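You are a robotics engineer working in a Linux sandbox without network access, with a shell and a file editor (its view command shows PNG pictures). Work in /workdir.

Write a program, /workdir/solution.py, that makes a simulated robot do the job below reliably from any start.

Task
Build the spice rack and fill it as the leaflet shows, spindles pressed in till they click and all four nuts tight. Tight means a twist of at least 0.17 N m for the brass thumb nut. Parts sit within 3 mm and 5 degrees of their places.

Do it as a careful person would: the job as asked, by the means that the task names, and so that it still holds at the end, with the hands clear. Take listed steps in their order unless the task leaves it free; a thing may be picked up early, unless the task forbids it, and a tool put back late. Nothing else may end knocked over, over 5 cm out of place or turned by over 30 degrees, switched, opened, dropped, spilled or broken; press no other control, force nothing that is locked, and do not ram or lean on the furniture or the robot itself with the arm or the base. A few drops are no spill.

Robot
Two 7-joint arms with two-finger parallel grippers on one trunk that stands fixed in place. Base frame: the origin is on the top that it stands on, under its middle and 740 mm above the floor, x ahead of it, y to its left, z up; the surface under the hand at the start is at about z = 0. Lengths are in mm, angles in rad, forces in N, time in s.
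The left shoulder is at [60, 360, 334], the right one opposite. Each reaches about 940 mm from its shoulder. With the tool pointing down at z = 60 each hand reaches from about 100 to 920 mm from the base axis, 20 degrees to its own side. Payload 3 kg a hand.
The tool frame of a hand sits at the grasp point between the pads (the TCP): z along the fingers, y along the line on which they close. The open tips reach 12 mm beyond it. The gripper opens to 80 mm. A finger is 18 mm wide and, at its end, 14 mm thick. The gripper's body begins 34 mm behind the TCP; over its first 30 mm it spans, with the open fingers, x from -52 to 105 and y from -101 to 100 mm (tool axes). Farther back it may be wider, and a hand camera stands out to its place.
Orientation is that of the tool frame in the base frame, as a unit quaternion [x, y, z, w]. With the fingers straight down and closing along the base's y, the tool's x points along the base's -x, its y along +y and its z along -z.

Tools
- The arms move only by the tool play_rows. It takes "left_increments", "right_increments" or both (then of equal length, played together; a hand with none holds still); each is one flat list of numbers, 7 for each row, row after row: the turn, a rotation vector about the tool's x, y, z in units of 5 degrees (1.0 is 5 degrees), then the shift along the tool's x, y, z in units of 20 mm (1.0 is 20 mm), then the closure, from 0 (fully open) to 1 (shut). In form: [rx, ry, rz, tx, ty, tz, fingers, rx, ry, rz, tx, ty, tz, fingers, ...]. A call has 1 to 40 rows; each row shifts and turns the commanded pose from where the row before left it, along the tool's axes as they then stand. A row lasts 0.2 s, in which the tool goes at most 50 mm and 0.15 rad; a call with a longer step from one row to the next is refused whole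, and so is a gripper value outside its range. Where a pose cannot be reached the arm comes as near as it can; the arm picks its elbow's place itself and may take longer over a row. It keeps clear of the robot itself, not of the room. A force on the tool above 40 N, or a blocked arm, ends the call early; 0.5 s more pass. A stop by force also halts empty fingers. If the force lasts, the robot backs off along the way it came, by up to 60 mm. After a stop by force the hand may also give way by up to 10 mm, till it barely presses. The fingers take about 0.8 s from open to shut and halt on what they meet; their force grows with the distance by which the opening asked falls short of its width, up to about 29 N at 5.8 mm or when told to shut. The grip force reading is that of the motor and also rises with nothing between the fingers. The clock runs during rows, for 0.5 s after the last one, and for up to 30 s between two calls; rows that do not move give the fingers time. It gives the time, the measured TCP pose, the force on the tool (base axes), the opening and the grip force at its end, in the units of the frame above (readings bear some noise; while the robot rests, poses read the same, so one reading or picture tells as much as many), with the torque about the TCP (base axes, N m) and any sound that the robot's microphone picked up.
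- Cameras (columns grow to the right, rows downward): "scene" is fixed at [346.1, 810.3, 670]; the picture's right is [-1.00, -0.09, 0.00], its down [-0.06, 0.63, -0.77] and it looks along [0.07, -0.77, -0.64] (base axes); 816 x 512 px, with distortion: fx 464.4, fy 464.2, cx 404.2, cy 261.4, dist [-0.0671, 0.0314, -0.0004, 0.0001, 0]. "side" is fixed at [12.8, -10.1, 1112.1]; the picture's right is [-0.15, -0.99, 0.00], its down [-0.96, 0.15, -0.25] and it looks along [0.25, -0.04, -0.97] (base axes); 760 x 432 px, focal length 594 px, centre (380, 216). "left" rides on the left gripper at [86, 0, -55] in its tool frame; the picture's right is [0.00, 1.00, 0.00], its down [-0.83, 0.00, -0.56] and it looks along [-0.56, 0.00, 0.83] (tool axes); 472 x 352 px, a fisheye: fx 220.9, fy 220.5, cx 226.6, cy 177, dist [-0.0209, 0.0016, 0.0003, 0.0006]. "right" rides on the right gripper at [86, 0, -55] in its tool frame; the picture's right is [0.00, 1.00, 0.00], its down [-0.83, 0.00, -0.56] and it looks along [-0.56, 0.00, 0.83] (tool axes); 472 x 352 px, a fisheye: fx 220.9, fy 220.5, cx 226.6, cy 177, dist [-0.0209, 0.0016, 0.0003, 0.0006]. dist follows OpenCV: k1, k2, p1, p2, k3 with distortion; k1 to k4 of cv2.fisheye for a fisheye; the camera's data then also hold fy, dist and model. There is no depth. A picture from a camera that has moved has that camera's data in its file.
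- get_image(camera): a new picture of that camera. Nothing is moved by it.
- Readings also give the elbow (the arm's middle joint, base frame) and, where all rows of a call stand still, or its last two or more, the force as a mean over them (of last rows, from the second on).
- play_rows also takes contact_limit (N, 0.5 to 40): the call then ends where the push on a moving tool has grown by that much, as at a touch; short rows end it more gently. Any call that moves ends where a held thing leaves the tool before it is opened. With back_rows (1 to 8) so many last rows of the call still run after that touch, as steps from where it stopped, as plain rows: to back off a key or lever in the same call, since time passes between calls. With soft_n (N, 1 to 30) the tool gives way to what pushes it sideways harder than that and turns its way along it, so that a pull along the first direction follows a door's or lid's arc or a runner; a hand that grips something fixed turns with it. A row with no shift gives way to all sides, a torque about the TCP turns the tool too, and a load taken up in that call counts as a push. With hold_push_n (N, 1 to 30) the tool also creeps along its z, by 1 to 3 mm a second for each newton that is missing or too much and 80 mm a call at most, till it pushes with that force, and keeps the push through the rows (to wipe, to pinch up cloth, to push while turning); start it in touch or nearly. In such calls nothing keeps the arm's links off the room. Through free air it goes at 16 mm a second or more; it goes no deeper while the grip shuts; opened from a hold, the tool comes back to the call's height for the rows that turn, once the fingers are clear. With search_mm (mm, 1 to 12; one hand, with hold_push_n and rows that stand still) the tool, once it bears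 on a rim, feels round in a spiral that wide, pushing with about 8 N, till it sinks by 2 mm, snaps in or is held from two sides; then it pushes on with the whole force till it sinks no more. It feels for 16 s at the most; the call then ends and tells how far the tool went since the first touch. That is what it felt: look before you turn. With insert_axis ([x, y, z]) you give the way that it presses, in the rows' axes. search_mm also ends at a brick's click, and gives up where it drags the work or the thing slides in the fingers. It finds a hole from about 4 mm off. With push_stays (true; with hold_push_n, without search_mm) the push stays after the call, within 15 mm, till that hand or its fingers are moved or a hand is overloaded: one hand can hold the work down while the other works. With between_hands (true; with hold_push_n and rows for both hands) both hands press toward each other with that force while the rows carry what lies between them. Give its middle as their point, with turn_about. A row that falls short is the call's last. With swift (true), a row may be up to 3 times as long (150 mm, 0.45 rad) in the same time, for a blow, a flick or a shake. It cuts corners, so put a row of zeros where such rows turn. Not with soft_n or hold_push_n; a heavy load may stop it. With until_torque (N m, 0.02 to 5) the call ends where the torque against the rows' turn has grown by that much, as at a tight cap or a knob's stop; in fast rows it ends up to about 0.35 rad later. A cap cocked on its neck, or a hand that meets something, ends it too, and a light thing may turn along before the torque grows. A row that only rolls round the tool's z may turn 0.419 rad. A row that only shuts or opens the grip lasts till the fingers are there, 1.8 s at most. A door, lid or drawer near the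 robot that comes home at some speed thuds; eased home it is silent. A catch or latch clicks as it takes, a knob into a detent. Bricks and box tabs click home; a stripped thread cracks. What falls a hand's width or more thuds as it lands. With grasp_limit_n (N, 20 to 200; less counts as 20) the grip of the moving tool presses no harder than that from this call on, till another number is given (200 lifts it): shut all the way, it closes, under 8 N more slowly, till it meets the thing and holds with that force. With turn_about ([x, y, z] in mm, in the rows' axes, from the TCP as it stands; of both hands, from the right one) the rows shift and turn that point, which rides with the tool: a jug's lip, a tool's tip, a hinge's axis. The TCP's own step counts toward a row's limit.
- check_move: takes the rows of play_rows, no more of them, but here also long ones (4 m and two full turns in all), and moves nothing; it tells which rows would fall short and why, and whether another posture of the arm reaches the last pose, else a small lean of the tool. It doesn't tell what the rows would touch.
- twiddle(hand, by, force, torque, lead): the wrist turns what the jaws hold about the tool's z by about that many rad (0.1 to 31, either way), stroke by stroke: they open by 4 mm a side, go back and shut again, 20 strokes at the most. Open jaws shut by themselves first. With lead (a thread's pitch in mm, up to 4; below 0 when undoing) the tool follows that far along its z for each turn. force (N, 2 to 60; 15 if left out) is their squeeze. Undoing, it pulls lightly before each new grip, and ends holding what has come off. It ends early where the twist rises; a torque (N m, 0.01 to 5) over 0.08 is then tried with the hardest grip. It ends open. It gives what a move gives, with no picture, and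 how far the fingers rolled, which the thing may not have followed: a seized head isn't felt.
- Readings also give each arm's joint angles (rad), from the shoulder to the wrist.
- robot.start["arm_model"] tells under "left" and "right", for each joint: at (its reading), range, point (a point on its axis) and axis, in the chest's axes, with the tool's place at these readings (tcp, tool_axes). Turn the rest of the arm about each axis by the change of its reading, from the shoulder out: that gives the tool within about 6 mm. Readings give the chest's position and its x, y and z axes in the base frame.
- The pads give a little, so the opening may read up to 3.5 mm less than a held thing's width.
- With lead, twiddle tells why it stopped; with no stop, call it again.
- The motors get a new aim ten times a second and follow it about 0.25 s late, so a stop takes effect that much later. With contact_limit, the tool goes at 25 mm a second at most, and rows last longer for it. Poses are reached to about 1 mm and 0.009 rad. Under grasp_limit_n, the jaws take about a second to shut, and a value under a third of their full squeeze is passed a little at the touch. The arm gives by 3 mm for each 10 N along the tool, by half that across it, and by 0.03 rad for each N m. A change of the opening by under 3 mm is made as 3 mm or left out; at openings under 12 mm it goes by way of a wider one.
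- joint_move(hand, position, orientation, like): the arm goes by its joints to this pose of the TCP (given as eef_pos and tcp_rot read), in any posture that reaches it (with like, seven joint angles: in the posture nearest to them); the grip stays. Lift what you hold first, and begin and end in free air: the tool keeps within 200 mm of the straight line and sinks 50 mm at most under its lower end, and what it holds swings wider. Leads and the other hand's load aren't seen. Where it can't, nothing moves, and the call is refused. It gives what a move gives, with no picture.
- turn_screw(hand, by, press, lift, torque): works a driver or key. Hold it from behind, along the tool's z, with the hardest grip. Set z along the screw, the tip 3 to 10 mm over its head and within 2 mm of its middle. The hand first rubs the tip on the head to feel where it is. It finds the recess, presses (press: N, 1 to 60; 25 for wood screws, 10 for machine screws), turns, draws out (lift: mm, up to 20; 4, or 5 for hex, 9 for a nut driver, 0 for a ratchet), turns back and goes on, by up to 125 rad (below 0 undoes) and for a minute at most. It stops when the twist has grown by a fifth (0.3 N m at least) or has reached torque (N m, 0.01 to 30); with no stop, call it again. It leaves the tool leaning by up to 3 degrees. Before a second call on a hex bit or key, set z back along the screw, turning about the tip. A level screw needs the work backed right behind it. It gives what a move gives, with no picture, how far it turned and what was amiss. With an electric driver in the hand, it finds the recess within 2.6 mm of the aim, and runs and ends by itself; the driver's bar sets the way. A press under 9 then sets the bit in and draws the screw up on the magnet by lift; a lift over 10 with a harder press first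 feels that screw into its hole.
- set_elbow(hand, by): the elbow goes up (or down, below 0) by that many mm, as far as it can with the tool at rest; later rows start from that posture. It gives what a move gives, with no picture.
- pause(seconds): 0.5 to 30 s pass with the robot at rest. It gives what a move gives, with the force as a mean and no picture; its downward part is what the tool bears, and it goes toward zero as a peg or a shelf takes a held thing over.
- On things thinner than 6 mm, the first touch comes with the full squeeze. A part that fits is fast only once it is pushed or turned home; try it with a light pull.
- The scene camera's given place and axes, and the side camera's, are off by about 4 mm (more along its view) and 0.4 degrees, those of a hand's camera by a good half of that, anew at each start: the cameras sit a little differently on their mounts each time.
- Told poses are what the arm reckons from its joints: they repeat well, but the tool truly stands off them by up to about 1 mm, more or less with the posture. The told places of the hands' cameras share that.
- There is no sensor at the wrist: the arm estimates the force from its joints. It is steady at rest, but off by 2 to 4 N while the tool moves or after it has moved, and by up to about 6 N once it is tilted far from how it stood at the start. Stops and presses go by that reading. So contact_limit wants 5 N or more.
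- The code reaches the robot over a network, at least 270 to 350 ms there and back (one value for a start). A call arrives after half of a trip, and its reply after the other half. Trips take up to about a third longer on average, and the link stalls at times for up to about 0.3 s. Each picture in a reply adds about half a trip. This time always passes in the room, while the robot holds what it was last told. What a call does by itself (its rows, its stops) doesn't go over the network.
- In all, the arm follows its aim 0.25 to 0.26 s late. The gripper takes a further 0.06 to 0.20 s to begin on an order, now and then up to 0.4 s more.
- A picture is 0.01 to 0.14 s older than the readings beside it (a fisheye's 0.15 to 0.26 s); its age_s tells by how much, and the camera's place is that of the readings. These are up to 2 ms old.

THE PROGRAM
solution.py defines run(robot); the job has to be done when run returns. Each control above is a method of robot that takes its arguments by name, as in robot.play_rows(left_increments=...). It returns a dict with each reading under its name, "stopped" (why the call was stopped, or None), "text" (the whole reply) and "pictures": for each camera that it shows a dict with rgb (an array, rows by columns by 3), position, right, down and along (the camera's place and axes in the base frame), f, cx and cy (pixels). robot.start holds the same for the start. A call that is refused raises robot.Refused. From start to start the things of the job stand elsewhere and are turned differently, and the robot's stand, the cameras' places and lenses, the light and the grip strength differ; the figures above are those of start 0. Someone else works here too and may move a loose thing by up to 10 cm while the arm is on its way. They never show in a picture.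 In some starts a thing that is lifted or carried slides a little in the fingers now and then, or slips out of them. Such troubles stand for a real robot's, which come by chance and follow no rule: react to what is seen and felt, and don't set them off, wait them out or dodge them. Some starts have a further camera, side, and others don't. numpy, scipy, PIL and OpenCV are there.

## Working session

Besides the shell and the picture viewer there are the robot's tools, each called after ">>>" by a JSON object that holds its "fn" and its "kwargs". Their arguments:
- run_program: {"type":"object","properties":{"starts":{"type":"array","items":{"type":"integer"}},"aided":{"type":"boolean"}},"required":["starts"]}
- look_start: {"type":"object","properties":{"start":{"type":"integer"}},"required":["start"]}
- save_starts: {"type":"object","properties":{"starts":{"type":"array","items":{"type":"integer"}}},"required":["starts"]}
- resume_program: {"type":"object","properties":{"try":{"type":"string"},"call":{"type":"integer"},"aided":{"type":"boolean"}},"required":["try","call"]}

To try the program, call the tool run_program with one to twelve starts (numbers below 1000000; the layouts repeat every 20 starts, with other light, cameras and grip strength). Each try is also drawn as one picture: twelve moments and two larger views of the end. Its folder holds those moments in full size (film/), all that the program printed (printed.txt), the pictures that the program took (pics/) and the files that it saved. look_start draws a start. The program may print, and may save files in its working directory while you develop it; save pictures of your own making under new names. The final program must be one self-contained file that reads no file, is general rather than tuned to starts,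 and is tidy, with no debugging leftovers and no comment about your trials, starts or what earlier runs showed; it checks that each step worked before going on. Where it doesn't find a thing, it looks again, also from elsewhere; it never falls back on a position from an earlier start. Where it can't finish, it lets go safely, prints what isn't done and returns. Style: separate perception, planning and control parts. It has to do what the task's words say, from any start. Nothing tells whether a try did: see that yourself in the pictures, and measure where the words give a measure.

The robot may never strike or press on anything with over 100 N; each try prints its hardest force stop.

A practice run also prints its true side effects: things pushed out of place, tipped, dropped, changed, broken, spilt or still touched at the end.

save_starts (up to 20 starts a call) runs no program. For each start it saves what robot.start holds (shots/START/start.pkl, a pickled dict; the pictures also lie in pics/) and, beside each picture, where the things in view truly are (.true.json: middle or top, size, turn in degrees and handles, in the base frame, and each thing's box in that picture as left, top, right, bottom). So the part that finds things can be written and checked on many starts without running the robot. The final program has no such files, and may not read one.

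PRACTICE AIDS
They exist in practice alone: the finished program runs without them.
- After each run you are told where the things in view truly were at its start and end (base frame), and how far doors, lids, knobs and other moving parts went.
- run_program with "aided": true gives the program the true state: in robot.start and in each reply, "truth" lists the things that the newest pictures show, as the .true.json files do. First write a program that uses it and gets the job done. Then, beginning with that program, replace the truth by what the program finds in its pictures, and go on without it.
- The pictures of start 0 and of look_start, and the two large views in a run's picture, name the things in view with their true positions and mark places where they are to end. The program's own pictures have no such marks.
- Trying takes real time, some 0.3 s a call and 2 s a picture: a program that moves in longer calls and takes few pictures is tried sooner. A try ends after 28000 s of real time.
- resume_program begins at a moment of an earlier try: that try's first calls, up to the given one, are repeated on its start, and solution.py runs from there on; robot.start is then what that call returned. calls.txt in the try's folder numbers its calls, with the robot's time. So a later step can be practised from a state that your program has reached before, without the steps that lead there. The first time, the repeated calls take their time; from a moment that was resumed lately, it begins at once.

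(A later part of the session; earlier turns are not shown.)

```bash
cd /workdir; cat src/h_job.py
```

```text
# ======================================================================================================
# The job
# ======================================================================================================

ATTEMPTS, MOST_LEEWAY = 7, 12.0
PECKS = [shift(*radius * spin[:2, 0]) for radius, count in ((2.3, 6), (4.2, 11)) for spin in spins(count)]
RUN_DOWN_TORQUE, FINAL_TORQUES, THREAD_LEAD = 0.12, (0.26, 0.22, 0.2), 1.0


class Changed(Setback):
    """The table or the load is not as the plan took it to be."""
    weight = 0.4


class Lost(Setback):
    """A look over the whole table did not show a thing."""
    weight = 2.5


class OnEdge(Changed):
    """A rail had to be pushed over, which may also slide it."""
    weight = 2.5


class Blocked(Setback):
    """The load cannot be set down where it was meant to go."""


@contextmanager
def blaming(arm, stop):
    """Makes later plans shun the stop's posture if the moves there go wrong."""
    try:
        yield
    except Changed:
        raise
    except Setback as setback:
        arm.chain.failed += [stop.postures[1]] * (3 if isinstance(setback, Refusal) else 1)
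        raise


class Job:
    """Carries out the leaflet's steps and checks each of them."""

    def __init__(self, robot):
        readings = dict(robot.start)
        self.arms = left, right = [Arm(robot, name, readings) for name in ('left', 'right')]
        left.other, right.other = right, left
        self.bench = Bench(POLE + left.chain.stand + right.chain.stand)
        self.planner, self.navigator = Planner(self.arms, self.bench), Navigator(self.bench)
        self.seats, self.misfits, self.berth = seats_of(COLOURS), 0, None

    # Getting about and looking

    def go(self, arm, posture):
        if np.abs(arm.posture - posture).max() > 0.01:
            route = self.navigator.route(arm, posture)
            if route is None:
                raise Setback(f'the {arm.name} arm finds no way')
            arm.follow(route)

    def make_way(self, arm, postures):
        for rest in self.navigator.ways_aside(arm, postures, arm.hand()):
            route = self.navigator.route(arm.other, rest)
            if route is not None:
                return arm.other.follow(route)

    def view_from(self, arm, posture):
        """The view from a posture, in a list that is empty if the arm cannot get there."""
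        route = None if posture is None else self.navigator.route(arm, posture)
        if route is None:
            return []
        arm.follow(route)
        return [arm.look()]

    def look_round(self, arm, stop, point):
        """Looks at a point from the side, and then from above the stop, where the arm stays."""
        views = self.view_from(arm, self.navigator.side_view(arm, stop.postures[0], point))
        self.go(arm, stop.postures[0])
        return views + [arm.look()]

    def views_all_round(self, arm, thing):
        postures = self.navigator.round_of(arm, thing.frame)
        if len(postures):
            self.make_way(arm, postures)
        return [view for posture in postures for view in self.view_from(arm, posture)]

    def survey(self, wanted):
        """Looks over the table from above, and from further places as long as a wanted thing is missing."""
        views = []
        for spots in self.navigator.lookouts():
            for arm in self.arms:
                side = np.sign(arm.chain.shoulder[1])
                self.make_way(arm, [resting_postures(arm.chain)[5]])
                for x, y in spots:
                    views += self.view_from(arm, self.navigator.lookout(arm, x, side * y))
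            self.bench.take_stock(views, wanted)
            if not any(thing.missing for thing in wanted):
                return views
        self.search_supports([thing for thing in wanted if thing.missing and thing.kind == 'spindle'])
        if any(thing.missing for thing in wanted):
            raise Lost('not found: ' + ', '.join(thing.kind for thing in wanted if thing.missing))
        return views

    def search_supports(self, spindles):
        """Looks closely at the shelf and the holder for spindles that are not on the table."""
        views_of = {}
        for support in (self.bench.shelf, self.bench.holder) if spindles else ():
            views = [view for arm in self.arms for view in self.views_all_round(arm, support)]
            if views:
                self.relocate(views, support)
                views_of[support] = views
        for spindle in spindles:
            self.bench.spot_on_supports(spindle, views_of)

    def get_bearings(self):
        """Finds everything, and learns from the shelf how each hand's camera truly sits."""
        bench = self.bench
        for arm in self.arms:
            arm.line(raised(arm.tool, max(LOOKOUT_HEIGHT - arm.tool[2, 3], 0)), 45)
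        views = self.survey(bench.landmarks)
        close = []
        for arm in self.arms[::-1]:
            own = self.views_all_round(arm, bench.shelf)
            if len(own) > 2:
                self.relocate(own, bench.shelf)
                bench.calibrate(own)
                if not arm.lens.is_calibrated:
                    raise Changed('the outline of the shelf was not made out')
            close += own
        bench.refine(bench.loose(), views)
        bench.take_stock(views, bench.things)
        if bench.missing():
            views += self.survey(bench.things)
        bench.tell_apart(close or views, views)
        self.seats = seats_of(bench.jar_order)
        return True

    def relocate(self, views, target, point=None):
        """Brings the bench up to date from the views; nothing that they should show may be gone."""
        for thing in self.bench.follow_up(views, target, point):
            raise Changed(f'the {thing.kind} is not where it was')

    def confirm(self, arm, planned, tool, opening, thing):
        """Makes sure that a pose of the tool, as the last look has it, is still near the plan and free."""
        distance, angle = apart(planned, tool)
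        gap = self.planner.space(arm, thing).hand_gaps(tool[None], hand_spheres(opening))[0]
        if distance > 15 or angle > 0.15 or gap < 0.5:
            raise Changed('the way down is not as planned')

    # Taking up and setting down

    def approach(self, transfer):
        """Lowers the open jaws round a thing, after a look at how it stands; gives the pose that they were to take."""
        arm, thing, stop, hold = transfer.arm, transfer.thing, transfer.start, transfer.hold
        self.make_way(arm, [*stop.postures, *transfer.end.postures])
        if abs(arm.opening - hold.wide) > 3:
            arm.open_to(hold.wide)
        planned = stop.frame @ transfer.approach
        views = self.look_round(arm, stop, planned[:3, 3])
        self.relocate(views, thing.root, planned[:3, 3])
        self.bench.examine(thing, views)
        tool = min(thing.frame @ hold.turns @ transfer.approach, key=lambda variant: apart(variant, planned)[1])
        self.confirm(arm, planned, tool, hold.wide, thing)
        arm.line(raised(tool, arm.aim[2, 3] - tool[2, 3]))
        touched = arm.line(tool, 10, contact_limit=12)
        if touched and apart(tool, arm.tool)[0] > (3 if thing.stance == UPRIGHT else 18):
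            self.bench.not_there(thing)
            raise Setback(f'the fingers met something above the {thing.kind}')
        lies_low = thing.kind == 'spindle' and thing.stance != UPRIGHT
        if touched or lies_low and arm.line(raised(tool, -5), 1.2, contact_limit=6):
            arm.line(raised(arm.tool, 0.5))
        return tool

    def take(self, transfer):
        arm, thing = transfer.arm, transfer.thing
        tool = self.approach(transfer)
        self.grip(transfer)
        miss = inverse(arm.tool) @ tool
        thing.fallen |= bool(arm.tool[2, 3] > tool[2, 3] + 4)
        note(f'  grip {arm.opening:.1f} miss {np.round(miss[:3, 3], 1)}', 3)
        self.berth = (thing.support, thing.place, thing.seat)
        arm.hold, arm.taken_from = transfer.hold, None if thing.support else thing.place
        self.bench.things.remove(thing)
        uncentred = shift(miss[0, 3], 0, miss[2, 3]) @ turn(y=rotation_vector(miss[:3, :3])[1])
        thing.place = uncentred @ inverse(transfer.grasp)
        thing.support, thing.seat, thing.fitted, arm.load = None, None, False, thing
        arm.line(raised(arm.aim, 20), 6)
        clear = None if arm.taken_from is None else self.navigator.step_clear(arm)
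        if clear is not None:
            note(f'  sidestep {np.round((clear - arm.aim)[:2, 3])}', 2)
            arm.line(clear, 8)
        self.rise(arm, transfer.start)

    def grip(self, transfer):
        """Closes the jaws. They may catch a toppled part askew, which then still counts as fallen."""
        arm, thing, hold = transfer.arm, transfer.thing, transfer.hold
        arm.open_to(0)
        if 'rail' in thing.kind and thing.support is None and abs(arm.opening - 10) < 2.5:
            self.tip_over(transfer)
            raise OnEdge(f'the {thing.kind} stood on its edge')
        widest = hold.width + 3 if thing.stance == UPRIGHT else hold.wide - 4
        if not hold.width - 3 < arm.opening < widest:
            note(f'  grip {arm.opening:.1f}', 3)
            thing.fallen |= arm.opening < hold.width
            self.bench.not_there(thing)
            raise Setback(f'the jaws did not close on the {thing.kind}')
        thing.fallen = arm.opening > hold.width + 3 or thing.stance != UPRIGHT and thing.support is not None

    def tip_over(self, transfer):
        """Lets go of a rail that stands on its edge, and pushes it over by its top so that its groove faces down."""
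        arm, rail, stop, tool = transfer.arm, transfer.thing, transfer.start, transfer.arm.tool
        arm.open_to(transfer.hold.wide)
        self.rise(arm, stop)
        way = self.bench.groove_way(rail, self.look_round(arm, stop, tool[:3, 3]))
        beside = raised(pose(-23 * way) @ tool, 16.5 + tips_below(tilt_of(DOWN @ tool)) - tool[2, 3])
        self.confirm(arm, beside, beside, 0, rail)
        arm.open_to(0)
        arm.line(raised(beside, arm.aim[2, 3] - beside[2, 3]))
        if not arm.line(beside, 10, contact_limit=8):
            arm.line(raised(pose(21 * way) @ beside, 3), 3, contact_limit=12)
            rail.place = pose(15 * way) @ rail.place
        self.rise(arm, stop)

    def check_grip(self, arm):
        """Gives up a load that has left the jaws."""
        if arm.load and arm.opening < arm.hold.width - 5:
            thing, arm.load = arm.load, None
            self.bench.let_fall(thing, arm.tool @ thing.place, *self.berth)
            raise Changed(f'the {thing.kind} slipped out of the jaws')

    def measure_load(self, arm, views):
        """Sees whether the held part has slid or swung in the jaws."""
        place = self.bench.place_in_hand(arm.load, views)
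        if place is not None:
            arm.load.place = place
            for view in views:
                view.load = arm.held()

    def bring(self, arm, goal, seat=None):
        """Carries the load over its goal and looks; gives the stop there and the pose that the part is to take."""
        thing, bench, opening = arm.load, self.bench, arm.hold.loose
        grasp = inverse(thing.place)
        stop = self.planner.stops(arm, thing, arm.hold, goal, grasp[None], opening, seat, near=arm.posture)[0]
        if not np.isfinite(stop.cost):
            raise Blocked(f'the {thing.kind} cannot be set down as it is held')
        variant = inverse(bench.shelf.frame) @ stop.frame if seat else None
        point = raised(stop.frame, seat.entry if seat else 0)[:3, 3]
        with blaming(arm, stop):
            self.make_way(arm, stop.postures)
            views = self.look_round(arm, stop, point)
        self.check_grip(arm)
        self.measure_load(arm, views)
        self.relocate(views, bench.shelf if seat else None, point)
        frame = bench.shelf.frame @ variant if seat else stop.frame
        self.confirm(arm, stop.frame @ grasp, frame @ inverse(thing.place), opening, thing)
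        return stop, frame

    def lower(self, arm, frame, entry):
        """Lets the load down till it bears on something."""
        tool = frame @ inverse(arm.load.place)
        arm.line(raised(tool, arm.aim[2, 3] - tool[2, 3]))
        if not arm.line(raised(tool, entry + 10), 10, contact_limit=12):
            way = np.concatenate([np.arange(entry + 6, 7, -5), np.arange(6, -4.5, -2)])
            arm.play([raised(tool, height) for height in way], contact_limit=8)
        self.check_grip(arm)
        note(f'  down {np.round((inverse(frame) @ arm.tool @ arm.load.place)[:3, 3], 1)}', 3)

    @staticmethod
    def height(arm, frame):
        """How far above the frame the load stands."""
        return (arm.tool @ arm.load.place)[2, 3] - frame[2, 3]

    def let_go(self, arm, place, support=None, seat=None):
        thing, arm.load = arm.load, None
        thing.place, thing.support, thing.seat = place, support, seat
        self.bench.things.append(thing)
        arm.aim = raised(arm.tool, 0.5)
        arm.open_to(arm.hold.loose)
        return thing

    def rise(self, arm, stop):
        arm.line(raised(arm.aim, max(arm.chain.forward(stop.postures[0])[0, 2, 3] - arm.aim[2, 3], 5)), 20)
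        self.check_grip(arm)

    def put_by(self, arm, spot):
        """Sets the load down on the table."""
        stop, frame = self.bring(arm, spot)
        if not self.planner.has_room(arm.load, frame):
            raise Blocked('the spot on the table is taken')
        with blaming(arm, stop):
            self.lower(arm, frame, 0)
        if self.height(arm, frame) > (30 if arm.load.fallen else 12):
            self.rise(arm, stop)
            raise Blocked('the spot on the table is not free')
        thing = self.let_go(arm, spot)
        thing.place = thing.footing @ thing.bearing
        self.rise(arm, stop)

    def unload(self, arm, stance=None):
        """Puts the load down on any free spot."""
        for spot in self.planner.spots_for_load(arm, stance):
            with suppress(Blocked):
                return self.put_by(arm, spot)
        raise Setback(f'there is no place for the {arm.load.kind}')

    # Building

    def insert(self, arm, seat):
        """Puts the load into its seat and makes it fast; a part that will not go in is put by, to be taken anew."""
        shelf = self.bench.shelf
        stop, frame = self.bring(arm, shelf.frame @ seat.place, seat)
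        self.berth = (shelf, raised(seat.place, seat.resting), seat)
        with blaming(arm, stop):
            arm.sounds.clear()
            self.lower(arm, frame, seat.entry)
            went_in = self.click_home(arm, frame, seat) if seat.kind == 'spindle' else self.settle(arm, frame, seat)
        if not went_in:
            self.misfits += 1
            arm.load.fallen = True
            arm.chain.failed.append(stop.postures[1])
            gave_way = self.height(arm, frame) < seat.entry - 6
            self.rise(arm, stop)
            if seat.kind not in UNSTEADY or gave_way or self.misfits % 3 == 0:
                self.unload(arm)
            raise Setback(f'the {seat.kind} did not go in')
        grasp = inverse(arm.load.place)
        thing = self.let_go(arm, self.berth[1], shelf, seat)
        if seat.kind != 'nut' or can_twirl(grasp):
            self.make_fast(arm, thing, stop)
        self.rise(arm, stop)

    def push_down(self, arm, frame, enough):
        if self.height(arm, frame) > enough:
            arm.line(raised(arm.aim, -self.height(arm, frame) - 3), 2, contact_limit=9)
            note(f'  pressed {np.round((inverse(frame) @ arm.tool @ arm.load.place)[:3, 3], 1)}', 2)
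        self.check_grip(arm)

    def settle(self, arm, frame, seat):
        """Feels for the way in wherever the load rests on a rim; tells whether it has come down on its seat."""
        first, before, enough = self.height(arm, frame), np.inf, seat.resting + 1.3
        self.push_down(arm, frame, enough)
        while enough < self.height(arm, frame) < before - 1.5:
            before = self.height(arm, frame)
            arm.feel_in(10, min(4 + 2 * self.misfits, 9))
            note(f'  felt {np.round((inverse(frame) @ arm.tool @ arm.load.place)[:3, 3], 1)}', 2)
            self.push_down(arm, frame, enough)
        slid_off_stud = seat.kind == 'nut' and first - self.height(arm, frame) > seat.entry - 2.5
        return -3.5 < self.height(arm, frame) - seat.resting < 2.4 and not slid_off_stud

    def find_hole(self, arm, frame, entry):
        """Sets a peg down at one spot after another round about its hole; tells whether it dropped in."""
        rim = entry
        for step in PECKS:
            self.push_down(arm, frame, rim - 3)
            if self.height(arm, frame) < rim - 3:
                return True
            rim = min(rim, self.height(arm, frame))
            arm.line(raised(arm.aim, 8))
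            self.lower(arm, step @ frame, entry)
        return self.height(arm, frame) < rim - 3

    def click_home(self, arm, frame, seat):
        """Presses a spindle into its hole; tells whether it clicked."""
        for force in (25, 34) if self.find_hole(arm, frame, seat.entry) else ():
            if not arm.heard_click():
                arm.line(raised(arm.aim, -self.height(arm, frame) - 12), 2, contact_limit=force)
                note(f'  pushed {self.height(arm, frame):.1f}', 3)
        return arm.heard_click()

    def run_down(self, arm, nut):
        """Turns the nut between the jaws till it bears on the rail, with the hand following it down."""
        middle, stopped = arm.tool[:2, 3], ''
        for _ in range(4):
            left = nut.place[2, 3] - nut.seat.place[2, 3]
            by = min(2 * np.pi * left / THREAD_LEAD + 6, 16.0)
            stopped, angle = arm.twiddle(by, RUN_DOWN_TORQUE, lead=THREAD_LEAD)
            nut.place = raised(nut.place, -min(angle / (2 * np.pi) * THREAD_LEAD, left))
            note(f'  nut {angle:.1f} {np.round(arm.tool[:3, 3] - (*middle, nut.frame[2, 3] + NUT_GRASP_HEIGHT), 1)}', 3)
            across = np.zeros(2) if stopped else np.clip(middle - arm.tool[:2, 3], -3, 3)
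            arm.line(shift(*across, nut.frame[2, 3] + NUT_GRASP_HEIGHT - arm.tool[2, 3]) @ arm.aim)
            if stopped:
                break
        if 'twist' not in stopped or nut.place[2, 3] > nut.seat.place[2, 3] + 2:
            raise Setback('the nut did not run down')

    @staticmethod
    def tighten(arm):
        """Tightens the nut between the jaws with as high a torque as the pads will carry."""
        for torque in FINAL_TORQUES:
            stopped, _ = arm.twiddle(0.45, torque, force=60.0)
            if 'twist' in stopped:
                return
            if stopped:
                break
            arm.open_to(36)
            arm.quarter_roll()
        raise Setback('the nut did not come tight')

    def make_fast(self, arm, thing, stop):
        """Finishes a step whose part is in its seat, between the jaws."""
        if thing.kind == 'nut':
            with blaming(arm, stop):
                self.run_down(arm, thing)
                self.tighten(arm)
        thing.place, thing.fitted = thing.seat.place, True

    def carry_out(self, transfer):
        note(f'{transfer.thing.kind} by {transfer.arm.name} cost {transfer.cost:.1f} stance {transfer.thing.stance} tilt {tilt_of(DOWN @ transfer.start.frame @ transfer.grasp):.1f}>{tilt_of(DOWN @ transfer.end.frame @ transfer.grasp):.1f} x {transfer.grasp[0, 3]:.0f}' + ('' if transfer.seat else f' to {np.round(transfer.end.frame[:2, 3])}'), 2)
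        arm, thing = transfer.arm, transfer.thing
        if thing.kind == 'nut' and thing.seat and thing.seat is transfer.seat:
            with blaming(arm, transfer.start):
                self.approach(transfer)
                self.grip(transfer)
            self.make_fast(arm, thing, transfer.start)
            return self.rise(arm, transfer.start)
        stance = thing.stance
        with blaming(arm, transfer.start):
            self.take(transfer)
        if thing.fallen and stance != UPRIGHT:
            self.unload(arm, stance)
        elif transfer.seat:
            self.insert(arm, transfer.seat)
        else:
            self.put_by(arm, transfer.goal)

    # The order of the work

    def persist(self, step):
        """Repeats a step, getting clear after each setback, till it says that it is done."""
        setbacks = 0
        for _ in range(4 * ATTEMPTS):
            try:
                if step():
                    return
            except Setback as setback:
                note(f'SETBACK {setback}', 1)
                setbacks += setback.weight
                if setbacks >= ATTEMPTS:
                    raise
                self.get_clear()
        raise Setback('too many moves were needed')

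    def get_clear(self):
        """Opens jaws that hold nothing, and lifts both hands above the parts."""
        for arm in self.arms:
            with suppress(Setback):
                self.check_grip(arm)
            with suppress(Setback):
                arm.aim = arm.tool
                if not arm.load and arm.closure > 0.95:
                    arm.open_to(max(arm.opening + 14, 30))
                hand = arm.hand()
                lowest = (carry(arm.tool, hand[:, :3])[:, 2] - hand[:, 3]).min()
                if lowest < CEILING - 15:
                    arm.line(raised(arm.aim, CEILING - lowest), 15)

    def regroup(self):
        """Empties the hands and finds what has gone astray."""
        for arm in self.arms:
            if arm.load:
                self.unload(arm)
        if self.bench.missing():
            self.survey(self.bench.things)

    def move_shelf(self, site):
        self.regroup()
        transfer = self.planner.towards_site(site)
        if transfer:
            self.carry_out(transfer)
        return transfer is None or transfer.thing is self.bench.shelf

    def free_parts(self):
        self.regroup()
        transfer = self.planner.hemmed_in(self.seats)
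        if transfer:
            self.carry_out(transfer)
        return transfer is None

    def slide(self, transfer, step):
        """Slides the rack over the table by one of its rails, or pushes a loose part along with the fingertips."""
        arm, thing = transfer.arm, transfer.thing
        note(f'slide {thing.kind} by {arm.name} {np.round(step[:2, 3])} cost {transfer.cost:.1f}', 2)
        with blaming(arm, transfer.start):
            self.approach(transfer)
            if thing.support:
                self.grip(transfer)
            before = arm.tool
            arm.line(step @ arm.aim, 5, contact_limit=25)
        thing.root.place = shift(*(arm.tool - before)[:2, 3]) @ thing.root.place
        thing.fallen = len(STANCES[thing.kind]) > 1
        arm.open_to(transfer.hold.loose)
        self.rise(arm, transfer.start)

    def get_at(self, kind):
        """Pushes a part that no hand gets at into the open, or else lets the plans pass nearer to the robot itself."""
        shove = self.planner.shove(kind)
        if shove:
            return self.slide(*shove)
        for arm in self.arms:
            arm.chain.leeway = min(arm.chain.leeway + 3, MOST_LEEWAY)
        raise Setback(f'no hand gets the {kind} to its place')

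    def undone(self):
        """The seats that are not filled, in the leaflet's order."""
        filled = [thing.seat for thing in self.bench.things if thing.fitted]
        return [seat for seat in self.seats if seat not in filled]

    def fill(self, seat):
        """Makes a move towards filling the seat, if that is the step that is due; tells whether another is due now."""
        bearer = next((arm for arm in self.arms if arm.load and arm.load.kind == seat.kind), None)
        if seat not in self.undone()[:1]:
            return True
        if bearer:
            if self.bench.missing():
                self.survey(self.bench.things)
            try:
                self.insert(bearer, seat)
            except Blocked:
                self.unload(bearer)
        else:
            self.regroup()
            slide = self.planner.slide(self.undone())
            if slide:
                self.slide(*slide)
            transfer = self.planner.next_transfer(seat)
            if transfer:
                self.carry_out(transfer)
            else:
                self.get_at(seat.kind)
        return False

    def do_step(self, seat):
        self.get_clear()
        self.misfits = 0
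        for arm in self.arms:
            arm.chain.failed, arm.chain.leeway = [], 0.0
        self.persist(lambda: self.fill(seat))

    def work(self):
        self.persist(self.get_bearings)
        site = self.planner.better_site(self.seats)
        with suppress(Setback):
            if site is not None:
                self.persist(lambda: self.move_shelf(site))
            self.persist(self.free_parts)
        self.seats = self.planner.hardest_nuts_first(self.seats)
        for _ in range(len(self.seats) + ATTEMPTS):
            if self.undone():
                self.do_step(self.undone()[0])

    def withdraw(self):
        """Puts down whatever is still held, and takes both hands away from the table."""
        for arm in 3 * self.arms:
            self.get_clear()
            with suppress(Setback):
                if arm.load:
                    self.unload(arm)
                self.go(arm, resting_postures(arm.chain)[0])


def run(robot):
    job = Job(robot)
    try:
        job.work()
    except Exception as trouble:
        note(__import__('traceback').format_exc(), 3)
        print(f'Stopped early: {trouble}.')
    finally:
        job.withdraw()
        undone = [seat.kind for seat in job.undone()]
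        print('Not done: ' + ', '.join(undone) if undone else 'The rack is built and filled.')
```

```bash
cd /workdir; sed -n 1,330p src/f_grasps.py
```

```text
# ======================================================================================================
# Planning: grasps and transfers
# ======================================================================================================

DOWN = turn(y=np.pi)
CEILING, NUT_GRASP_HEIGHT = 108.0, 14.0
TABLE_HALF_WIDTH = 420.0
TILTS = (0.0, 0.12, 0.24, 0.36, 0.48, 0.62, 0.76, 0.9, 1.1, 1.3, 1.5)


def raised(frame, height):
    return shift(z=height) @ frame


def tips_below(tilt):
    """How far the fingertips reach below the TCP of a hand that tilts about the line on which its jaws close."""
    return 12 * np.cos(tilt) + 9 * np.abs(np.sin(tilt))


def bounds(solids, axis):
    """From where to where some solids reach along an axis."""
    ends = [solid.frame[axis, 3] + side * solid.extent[axis] for solid in solids for side in (1, -1)]
    return min(ends), max(ends)


def flips(height):
    return spins(2) + [spin @ shift(z=height) @ turn(x=np.pi) for spin in spins(2)]


def lying_grasps(radius, height, lower_height):
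    """Grasps that take a round part where it lies: most of them can stand it up, the others only move it."""
    choices = [(height, tilt, 2 + abs(tilt - 0.8)) for tilt in TILTS[5:]]
    choices += [(lower_height, tilt, 3.5) for tilt in (1.57, 1.95, 2.3)]
    grasps = []
    for z, tilt, cost in choices:
        offset = max(1.5 + tips_below(np.pi / 2 - tilt) - radius, 0)
        grasps += [(side * offset, z + offset / np.tan(tilt), side * tilt, cost) for side in (1, -1)]
    return grasps


class Hold:
    """How a kind of part is held: the TCP's height on it, the jaws' reading, and the freedom that is left.

    `turns` are the motions that leave the part as it is, and `offsets` maps places along the part to how
    unwelcome they are. The hand may tilt about the line on which its jaws close. `further` lists grasps
    of last resort, each as offset, height, tilt and cost. Jaws that come down askew by one of the `skews`
    swing the part into line as they close. All of it refers to the part in the stance.
    """

    def __init__(self, height, width, turns, offsets, most_tilt, yaws=(0.0,), skews=(0.0,), spare=18.0, further=(),
                 stance=np.eye(4)):
        self.width, self.wide, self.loose = width, width + spare, width + min(spare - 5, 22)
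        self.turns = np.array(turns)
        tilts = sorted({sign * tilt for tilt in TILTS for sign in (1, -1) if tilt <= most_tilt})
        choices = [(x, max(height, 1.5 + tips_below(t)), t, cost + 2.5 * abs(t))
                   for x, cost in offsets.items() for t in tilts]
        choices = list(itertools.product(choices + list(further), yaws, skews))
        self.costs = np.array([cost + abs(skew) for (*_, cost), _, skew in choices])
        self.approaches, self.grasps = (
            inverse(stance) @ [on_table(x, 0, yaw + share * skew, z) @ DOWN @ turn(y=t)
                               for (x, z, t, _), yaw, skew in choices]
            for share in (1, 0))


ACROSS = (np.pi / 2, -np.pi / 2)
NUT_BY_THE_TIPS = [(4, 16, 0.9, 3.5), (4, 18.5, 0.95, 4), (3, 21.2, 1.0, 4.5), (6, 21.2, 1.0, 5.5)]
NUT_BY_ITS_FOOT = [(-2.5, 0.5, 0.8 - np.pi, 3)]
RAIL_OFFSETS = {0: 0, -25: 0.5, 25: 0.5, -50: 1.2, 50: 1.2, -85: 3.0, 85: 3.0, -110: 5.0, 110: 5.0}
RAIL_HOLD = Hold(13.5, 19.3, spins(2), RAIL_OFFSETS, 0.9)
HOLDS = {
    'shelf': Hold(24.5, 12.5, spins(1), {0: 0}, 0.24, yaws=ACROSS, spare=27),
    'back board': Hold(50, 8.6, flips(60), {-28: 0, 0: 0.4, 28: 0.6, -55: 0.6, 55: 1.0, -85: 2.0, 85: 2.0}, 1.1),
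    'spindle': Hold(54, 12.8, spins(24), {0: 0}, 0.9, further=lying_grasps(6.5, 48, 24)),
    'end board': Hold(44, 21.6, flips(50), {0: 0, -16: 0.5, 16: 0.5, -37: 3.0, 37: 3.0}, 1.3),
    'grooved rail': RAIL_HOLD,
    'bored rail': RAIL_HOLD,
    'nut': Hold(NUT_GRASP_HEIGHT, 20.6, spins(24), {0: 0}, 0.9,
                further=lying_grasps(10.5, 8, 7) + NUT_BY_THE_TIPS + NUT_BY_ITS_FOOT),
    **{jar: Hold(85, 43.5, spins(24), {0: 0}, 0.48, further=lying_grasps(22, 85, 25)) for jar in JARS},
}
FLAT_HOLDS = {
    'back board': Hold(13.5, 59.6, flips(60), {0: 0, -20: 0.5, 20: 0.5}, 0.9, stance=STANCES['back board'][FLAT]),
    'end board': Hold(16.5, 49.6, flips(50), {-28: 0, 28: 0, 0: 1.0}, 0.9, stance=STANCES['end board'][FLAT]),
}
SKEW_HOLD = Hold(44, 21.6, flips(50), {0: 3, -25: 3.5, 25: 3.5}, 0.76, skews=(0.4, -0.4, 0.75, -0.75), spare=42)
LYING_HOLDS = {
    'spindle': [Hold(6.5, 51, spins(2), {0: 3}, 0.62, yaws=ACROSS, spare=28.5, stance=STANCES['spindle'][ON_END]),
                Hold(6.5, 12.8, spins(2), {0: 3, -20: 3.5, 20: 3.5}, 0.62, yaws=(0, np.pi),
                     skews=(0.35, -0.35, 0.7, -0.7), spare=32, stance=STANCES['spindle'][ON_END])],
    'back board': [Hold(13.5, 59.6, flips(60), {-50: 3, 50: 3, -75: 4, 75: 4, -100: 5, 100: 5}, 0.76,
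                        stance=STANCES['back board'][FLAT])],
    'end board': [Hold(16.5, 49.6, flips(50), {0: 3, -35: 3.5, 35: 3.5}, 0.76, skews=(0, 0.4, -0.4), spare=30,
                       stance=STANCES['end board'][FLAT])],
    'nut': [Hold(10.5, 16.6, spins(2), {0: 3}, 0.76, yaws=ACROSS, stance=STANCES['nut'][ON_END])],
    **{jar: [Hold(30, 43.5, spins(2), {0: 3, -30: 3.5, 30: 3.5}, 0.76, yaws=(0, np.pi), skews=(0, 0.3, -0.3, 0.6, -0.6),
                  spare=36, stance=STANCES[jar][ON_END])] for jar in JARS},
}
UNSTEADY = ('back board', 'spindle')


def hold_for(thing):
    return FLAT_HOLDS[thing.kind] if thing.kind in BOARDS and thing.stance == FLAT else HOLDS[thing.kind]


def pushers(thing, heading):
    """Ways to set the fingertips down behind a thing so as to push it along a heading, at its middle or beside that."""
    way = on_table(*(thing.frame @ thing.bulk.frame)[:2, 3], heading)
    solids = [solid.moved(inverse(way)) for solid in thing.solids()]
    (back, _), width = bounds(solids, 0), np.ptp(bounds(solids, 1))
    return [Hold(15, 0, spins(1), {back - 16: 0, back - 28: 0.3}, 0.9, yaws=np.arange(4) * np.pi / 2, spare=5,
                 stance=inverse(way @ shift(y=side * width)) @ thing.frame) for side in (0, 0.3, -0.3)]


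def rough_holds(thing):
    """Holds that only serve to get a thing out of a tight place."""
    if thing.stance == UPRIGHT:
        return [SKEW_HOLD] if thing.kind == 'end board' else []
    return LYING_HOLDS.get(thing.kind, [])


class Seat:
    """Where a kind of part belongs on the shelf.

    `entry` tells how far above that it meets what it goes into, and `resting` how far above that it
    comes to rest before it is pressed or turned home.
    """

    def __init__(self, kind, place, entry, resting=0.0):
        self.kind, self.place, self.entry, self.resting = kind, place, entry, resting


def seats_of(jar_order):
    """The leaflet's steps, in their order."""
    return [Seat('back board', shift(0, STUD_Y, 12), 6),
            *(Seat('spindle', shift(x, -STUD_Y, 8), 10, 1.5) for x in SPINDLE_X),
            *(Seat('end board', on_table(x, 0, np.pi / 2, SHELF_TOP), 71) for x in (STUD_X, -STUD_X)),
            Seat('grooved rail', shift(0, STUD_Y, 68), 21), Seat('bored rail', shift(0, -STUD_Y, 68), 21),
            *(Seat('nut', shift(x * STUD_X, y * STUD_Y, 78), 11, 6) for x, y in ((1, 1), (-1, -1), (1, -1), (-1, 1))),
            *(Seat(f'{colour} jar', shift(x, 0, 10), 8) for colour, x in zip(jar_order, POCKET_X))]


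class Stop:
    """One end of a transfer: the part's pose, and the arm's postures above it and at it."""

    def __init__(self, cost, frame=None, postures=None):
        self.cost, self.frame, self.postures = cost, frame, postures


def stops_at(space, frames, grasps, opening, lifts, near=None):
    """For each grasp, the easiest way down to a part in any of the poses, by the first of the lifts if it may be."""
    hand = hand_spheres(opening)
    tools = frames @ grasps[:, None]
    tilts = np.arccos(np.clip(-tools[..., 2, 2], -1, 1))
    costs = 6 * shortfall(tools[..., 2, 3] - tips_below(tilts), -1, 1.4) + 2 * ramp(tilts, 0.9, 1.5)
    costs[(np.abs(tools[..., 2, 1]) > 0.1) | (tilts > 1.55)] = np.inf
    sound = np.isfinite(costs)
    if sound.any():
        costs[sound] += 2 * shortfall(space.hand_gaps(tools[sound], hand), 1.4, 8)
    postures, strains = np.zeros(costs.shape + (2, 7)), np.full(costs.shape, np.inf)
    for lift, extra in zip(lifts, (0.0, 1.0)):
        wanted = np.isfinite(costs) & (strains.min(1, keepdims=True) > 2 * extra)
        if wanted.any():
            found, strain = space.reach(np.stack([raised(tools[wanted], lift), tools[wanted]], 1), hand)
            better = strain + extra < strains[wanted]
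            postures[wanted] = np.where(better[:, None, None], found, postures[wanted])
            strains[wanted] = np.minimum(strain + extra, strains[wanted])
    costs += strains
    order = costs if near is None else costs + 0.25 * posture_distance(postures[:, :, 0], near)
    return [Stop(costs[i, j], frames[j], postures[i, j]) for i, j in enumerate(order.argmin(1))]


class Transfer:
    """One arm takes a thing by one of a hold's grasps to a goal: its seat, or for now a spot on the table."""

    def __init__(self, arm, thing, hold, index, start, end, goal, seat):
        self.arm, self.thing, self.hold, self.goal, self.seat = arm, thing, hold, goal, seat
        self.approach, self.grasp = hold.approaches[index], hold.grasps[index]
        self.start, self.end, self.cost = start, end, hold.costs[index] + start.cost + end.cost


def bother_of_moving(thing):
    return 0.8 + thing.shape[0].half[0] / 70


def can_twirl(grasp):
    return tilt_of(DOWN @ grasp) < 0.11


def cheapest(options):
    options = [option for option in options if option is not None and np.isfinite(option.cost)]
    return min(options, key=lambda option: option.cost, default=None)


class Planner:
    """Chooses arms, grasps and places to put things by, from what is believed about the table."""

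    def __init__(self, arms, bench):
        self.arms, self.bench = arms, bench

    def space(self, arm, *without, alone=False):
        return Space(arm.chain, arm.other.chain, self.bench.solids(*without), None if alone else arm.other.body())

    def stops(self, arm, thing, hold, frame, grasps, opening, seat=None, without=(), near=None):
        """The ways down to a thing, if it stood at the frame."""
        space = self.space(arm, thing, *without, alone=True)
        solids = [solid.moved(frame) for solid in thing.shape]
        space.things += solids[thing.kind == 'shelf':]
        bottom, top = bounds(solids, 2)
        least_lift = max(seat.entry + 14 if seat else 0, (top - bottom) / 2 + 25 if top > 93 and not seat else 0, 36)
        full_lift = CEILING - bottom
        found = stops_at(space, frame @ hold.turns, grasps, opening, (max(full_lift, least_lift), least_lift), near)
        if seat and seat.kind == 'nut':
            for stop, grasp in zip(found, grasps):
                stop.cost += self._twirling(space, stop, grasp) if np.isfinite(stop.cost) else 0
        return found

    @staticmethod
    def _twirling(space, stop, grasp):
        """The strain of turning the hand all round over a stud; a hand that leans has to come again for that."""
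        if not can_twirl(grasp):
            return 4.0 if tilt_of(DOWN @ grasp) > 0.55 else np.inf
        postures = np.tile(stop.postures[1], (16, 1))
        postures[:, 6] = np.linspace(space.chain.low[6], space.chain.high[6], 16)
        of_hand, _, spare = space.gaps(postures, hand_spheres(36))
        return float(shortfall(of_hand.min(), 1.0, 1.5) + 2.5 * shortfall(spare.min(), 6, 40))

    def transfer(self, things, goal, seat=None, without=(), hold=None):
        """The easiest way for one arm to bring one of the things straight to the goal."""
        hold, best = hold or hold_for(things[0]), None
        on_stud = seat and seat.kind == 'nut' and things[0].seat is seat
        for low, high in ((-1, 0.0),) if on_stud else ((-1, 0.65), (0.65, 1.7), (1.7, np.inf)):
            chosen = np.flatnonzero((hold.costs > low) & (hold.costs <= high))
            for arm in self.arms:
                if not len(chosen) or best and best.cost < low + 0.6:
                    continue
                ends = self.stops(arm, things[0], hold, goal, hold.grasps[chosen], hold.loose, seat, without)
                bound = best.cost if best else np.inf
                usable = [(i, end) for i, end in zip(chosen, ends) if hold.costs[i] + end.cost < bound]
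                for thing in things if usable else ():
                    approaches = hold.approaches[[i for i, _ in usable]]
                    starts = self.stops(arm, thing, hold, thing.frame, approaches, hold.wide, thing.seat, without)
                    best = cheapest([best] + [Transfer(arm, thing, hold, i, start, end, goal, seat)
                                              for (i, end), start in zip(usable, starts)])
        return best

    def _table_poses(self, thing, bearing):
        """Footings for a thing on the table before the robot, the spheres that it fills there, and how unhandy each is.

        A toppled part is best laid with its top towards a shoulder, and with room there for a leaning hand.
        """
        top = bearing[:3, 2] * (1, 1, 0)
        spheres = thing.bulk.moved(bearing).spheres(25)
        if not is_upright(bearing):
            yaws = np.arange(-4, 4) * np.pi / 4
            hand = [(*(85 * top + side * np.cross(top, (0, 0, 70)))[:2], 85, 18) for side in (-1, 0, 1)]
            spheres = np.vstack([spheres, hand])
        else:
            yaws = [0.0] if thing.shape[0].is_round else yaw_of(thing.frame) + np.arange(-6, 6) * np.pi / 12
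        frames = np.array([on_table(x, y, yaw) for yaw in yaws
                           for x in range(160, 560, 20) for y in range(-400, 401, 20)])
        centres = carry_each(frames, spheres[:, :3])
        ways = np.array([arm.chain.shoulder[:2] - frames[:, :2, 3] for arm in self.arms])
        reach = np.linalg.norm(ways, axis=-1)
        costs = ((np.maximum(330 - reach, 0) + np.maximum(reach - 640, 0)).sum(0) / 100
                 + np.linalg.norm(frames[:, :2, 3] - (330, 0), axis=1) / 700
                 - 0.8 * ((unit(ways) * (frames[:, :2, :3] @ top)).sum(-1) * ramp(reach, 300, 450)).max(0))
        kept = (np.abs(centres[..., 1]) + spheres[:, 3]).max(1) < TABLE_HALF_WIDTH
        return frames[kept], (centres[kept], spheres[:, 3]), costs[kept]

    @staticmethod
    def _best_apart(frames, costs, count):
        best = []
        while len(best) < count and np.isfinite(costs.min()):
            best.append(frames[costs.argmin()])
            alike = frames[:, :2, 0] @ best[-1][:2, 0] > 0.8
            costs[alike & (np.linalg.norm(frames[:, :2, 3] - best[-1][:2, 3], axis=1) < 70)] = np.inf
        return best

    def free_spots(self, thing, bearing, count, shun=()):
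        """Poses for a thing with a bearing on the open table, the roomiest and handiest first."""
        frames, spheres, costs = self._table_poses(thing, bearing)
        costs += 2 * shortfall(gap_to_solids(*spheres, self.bench.surroundings(thing) + list(shun)), 22, 110)
        return [frame @ bearing for frame in self._best_apart(frames, costs, count)]

    def spots_for_load(self, arm, stance=None):
        """Where an arm can set down what it holds, the easiest first.

        Unless a stance is asked for, a spindle is best laid down and all else stood up.
        """
        thing = arm.load
        spots = [] if arm.taken_from is None else [(4.0, arm.taken_from)]
        for index, bearing in enumerate(STANCES[thing.kind]):
            unwelcome = 3.0 * ((index == UPRIGHT) == (thing.kind == 'spindle') if stance is None else index != stance)
            spots += [(unwelcome + 0.15 * rank, spot) for rank, spot in enumerate(self.free_spots(thing, bearing, 12))]
        costs = [cost + self.stops(arm, thing, arm.hold, spot, inverse(thing.place)[None], arm.hold.loose)[0].cost
                 for cost, spot in spots]
        return [spots[i][1] for i in np.argsort(costs) if np.isfinite(costs[i])]

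    def has_room(self, thing, frame):
        spheres = thing.bulk.moved(frame).spheres(25)
        return gap_to_solids(spheres[None, :, :3], spheres[:, 3], self.bench.surroundings(thing))[0] > 5

    def sites(self, count):
        """Poses for the shelf that leave a hand room to turn over each stud, even if parts have to make way."""
        bench = self.bench
        frames, spheres, costs = self._table_poses(bench.shelf, np.eye(4))
        studs = carry_each(frames, np.array([(x, y, 130) for x in (-STUD_X, STUD_X) for y in (-STUD_Y, STUD_Y)]))
        costs += (2 * shortfall(gap_to_solids(studs, 145.0, bench.fixed + bench.leaflet.solids()), 0, 70)
                  + shortfall(gap_to_solids(*spheres, bench.solids(bench.shelf, *bench.loose())), 25, 90))
        for thing in bench.loose():
            costs += bother_of_moving(thing) * (1 - 0.9 * ramp(gap_to_solids(*spheres, thing.solids()), 22, 23))
        return self._best_apart(frames, costs, count)

    def in_the_way(self, site):
        """The loose parts that stand on a site for the shelf."""
        spheres = self.bench.shelf.shape[0].moved(site).spheres(25)
        return [thing for thing in self.bench.loose()
                if gap_to_solids(spheres[None, :, :3], spheres[:, 3], thing.solids()) < 17]

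    def aside(self, thing, shun=(), bearing=None, holds=None):
        """A transfer of a loose thing to a free spot, with the bearing that it has unless another is given."""
        spots, options = self.free_spots(thing, thing.bearing if bearing is None else bearing, 6, shun), []
        for hold in [hold_for(thing), *rough_holds(thing)] if holds is None else holds:
            for spot in spots:
                options.append(self.transfer([thing], spot, hold=hold))
                if options[-1] and options[-1].end.cost < 1.5:
                    break
            if any(option and option.cost < 5 for option in options):
```

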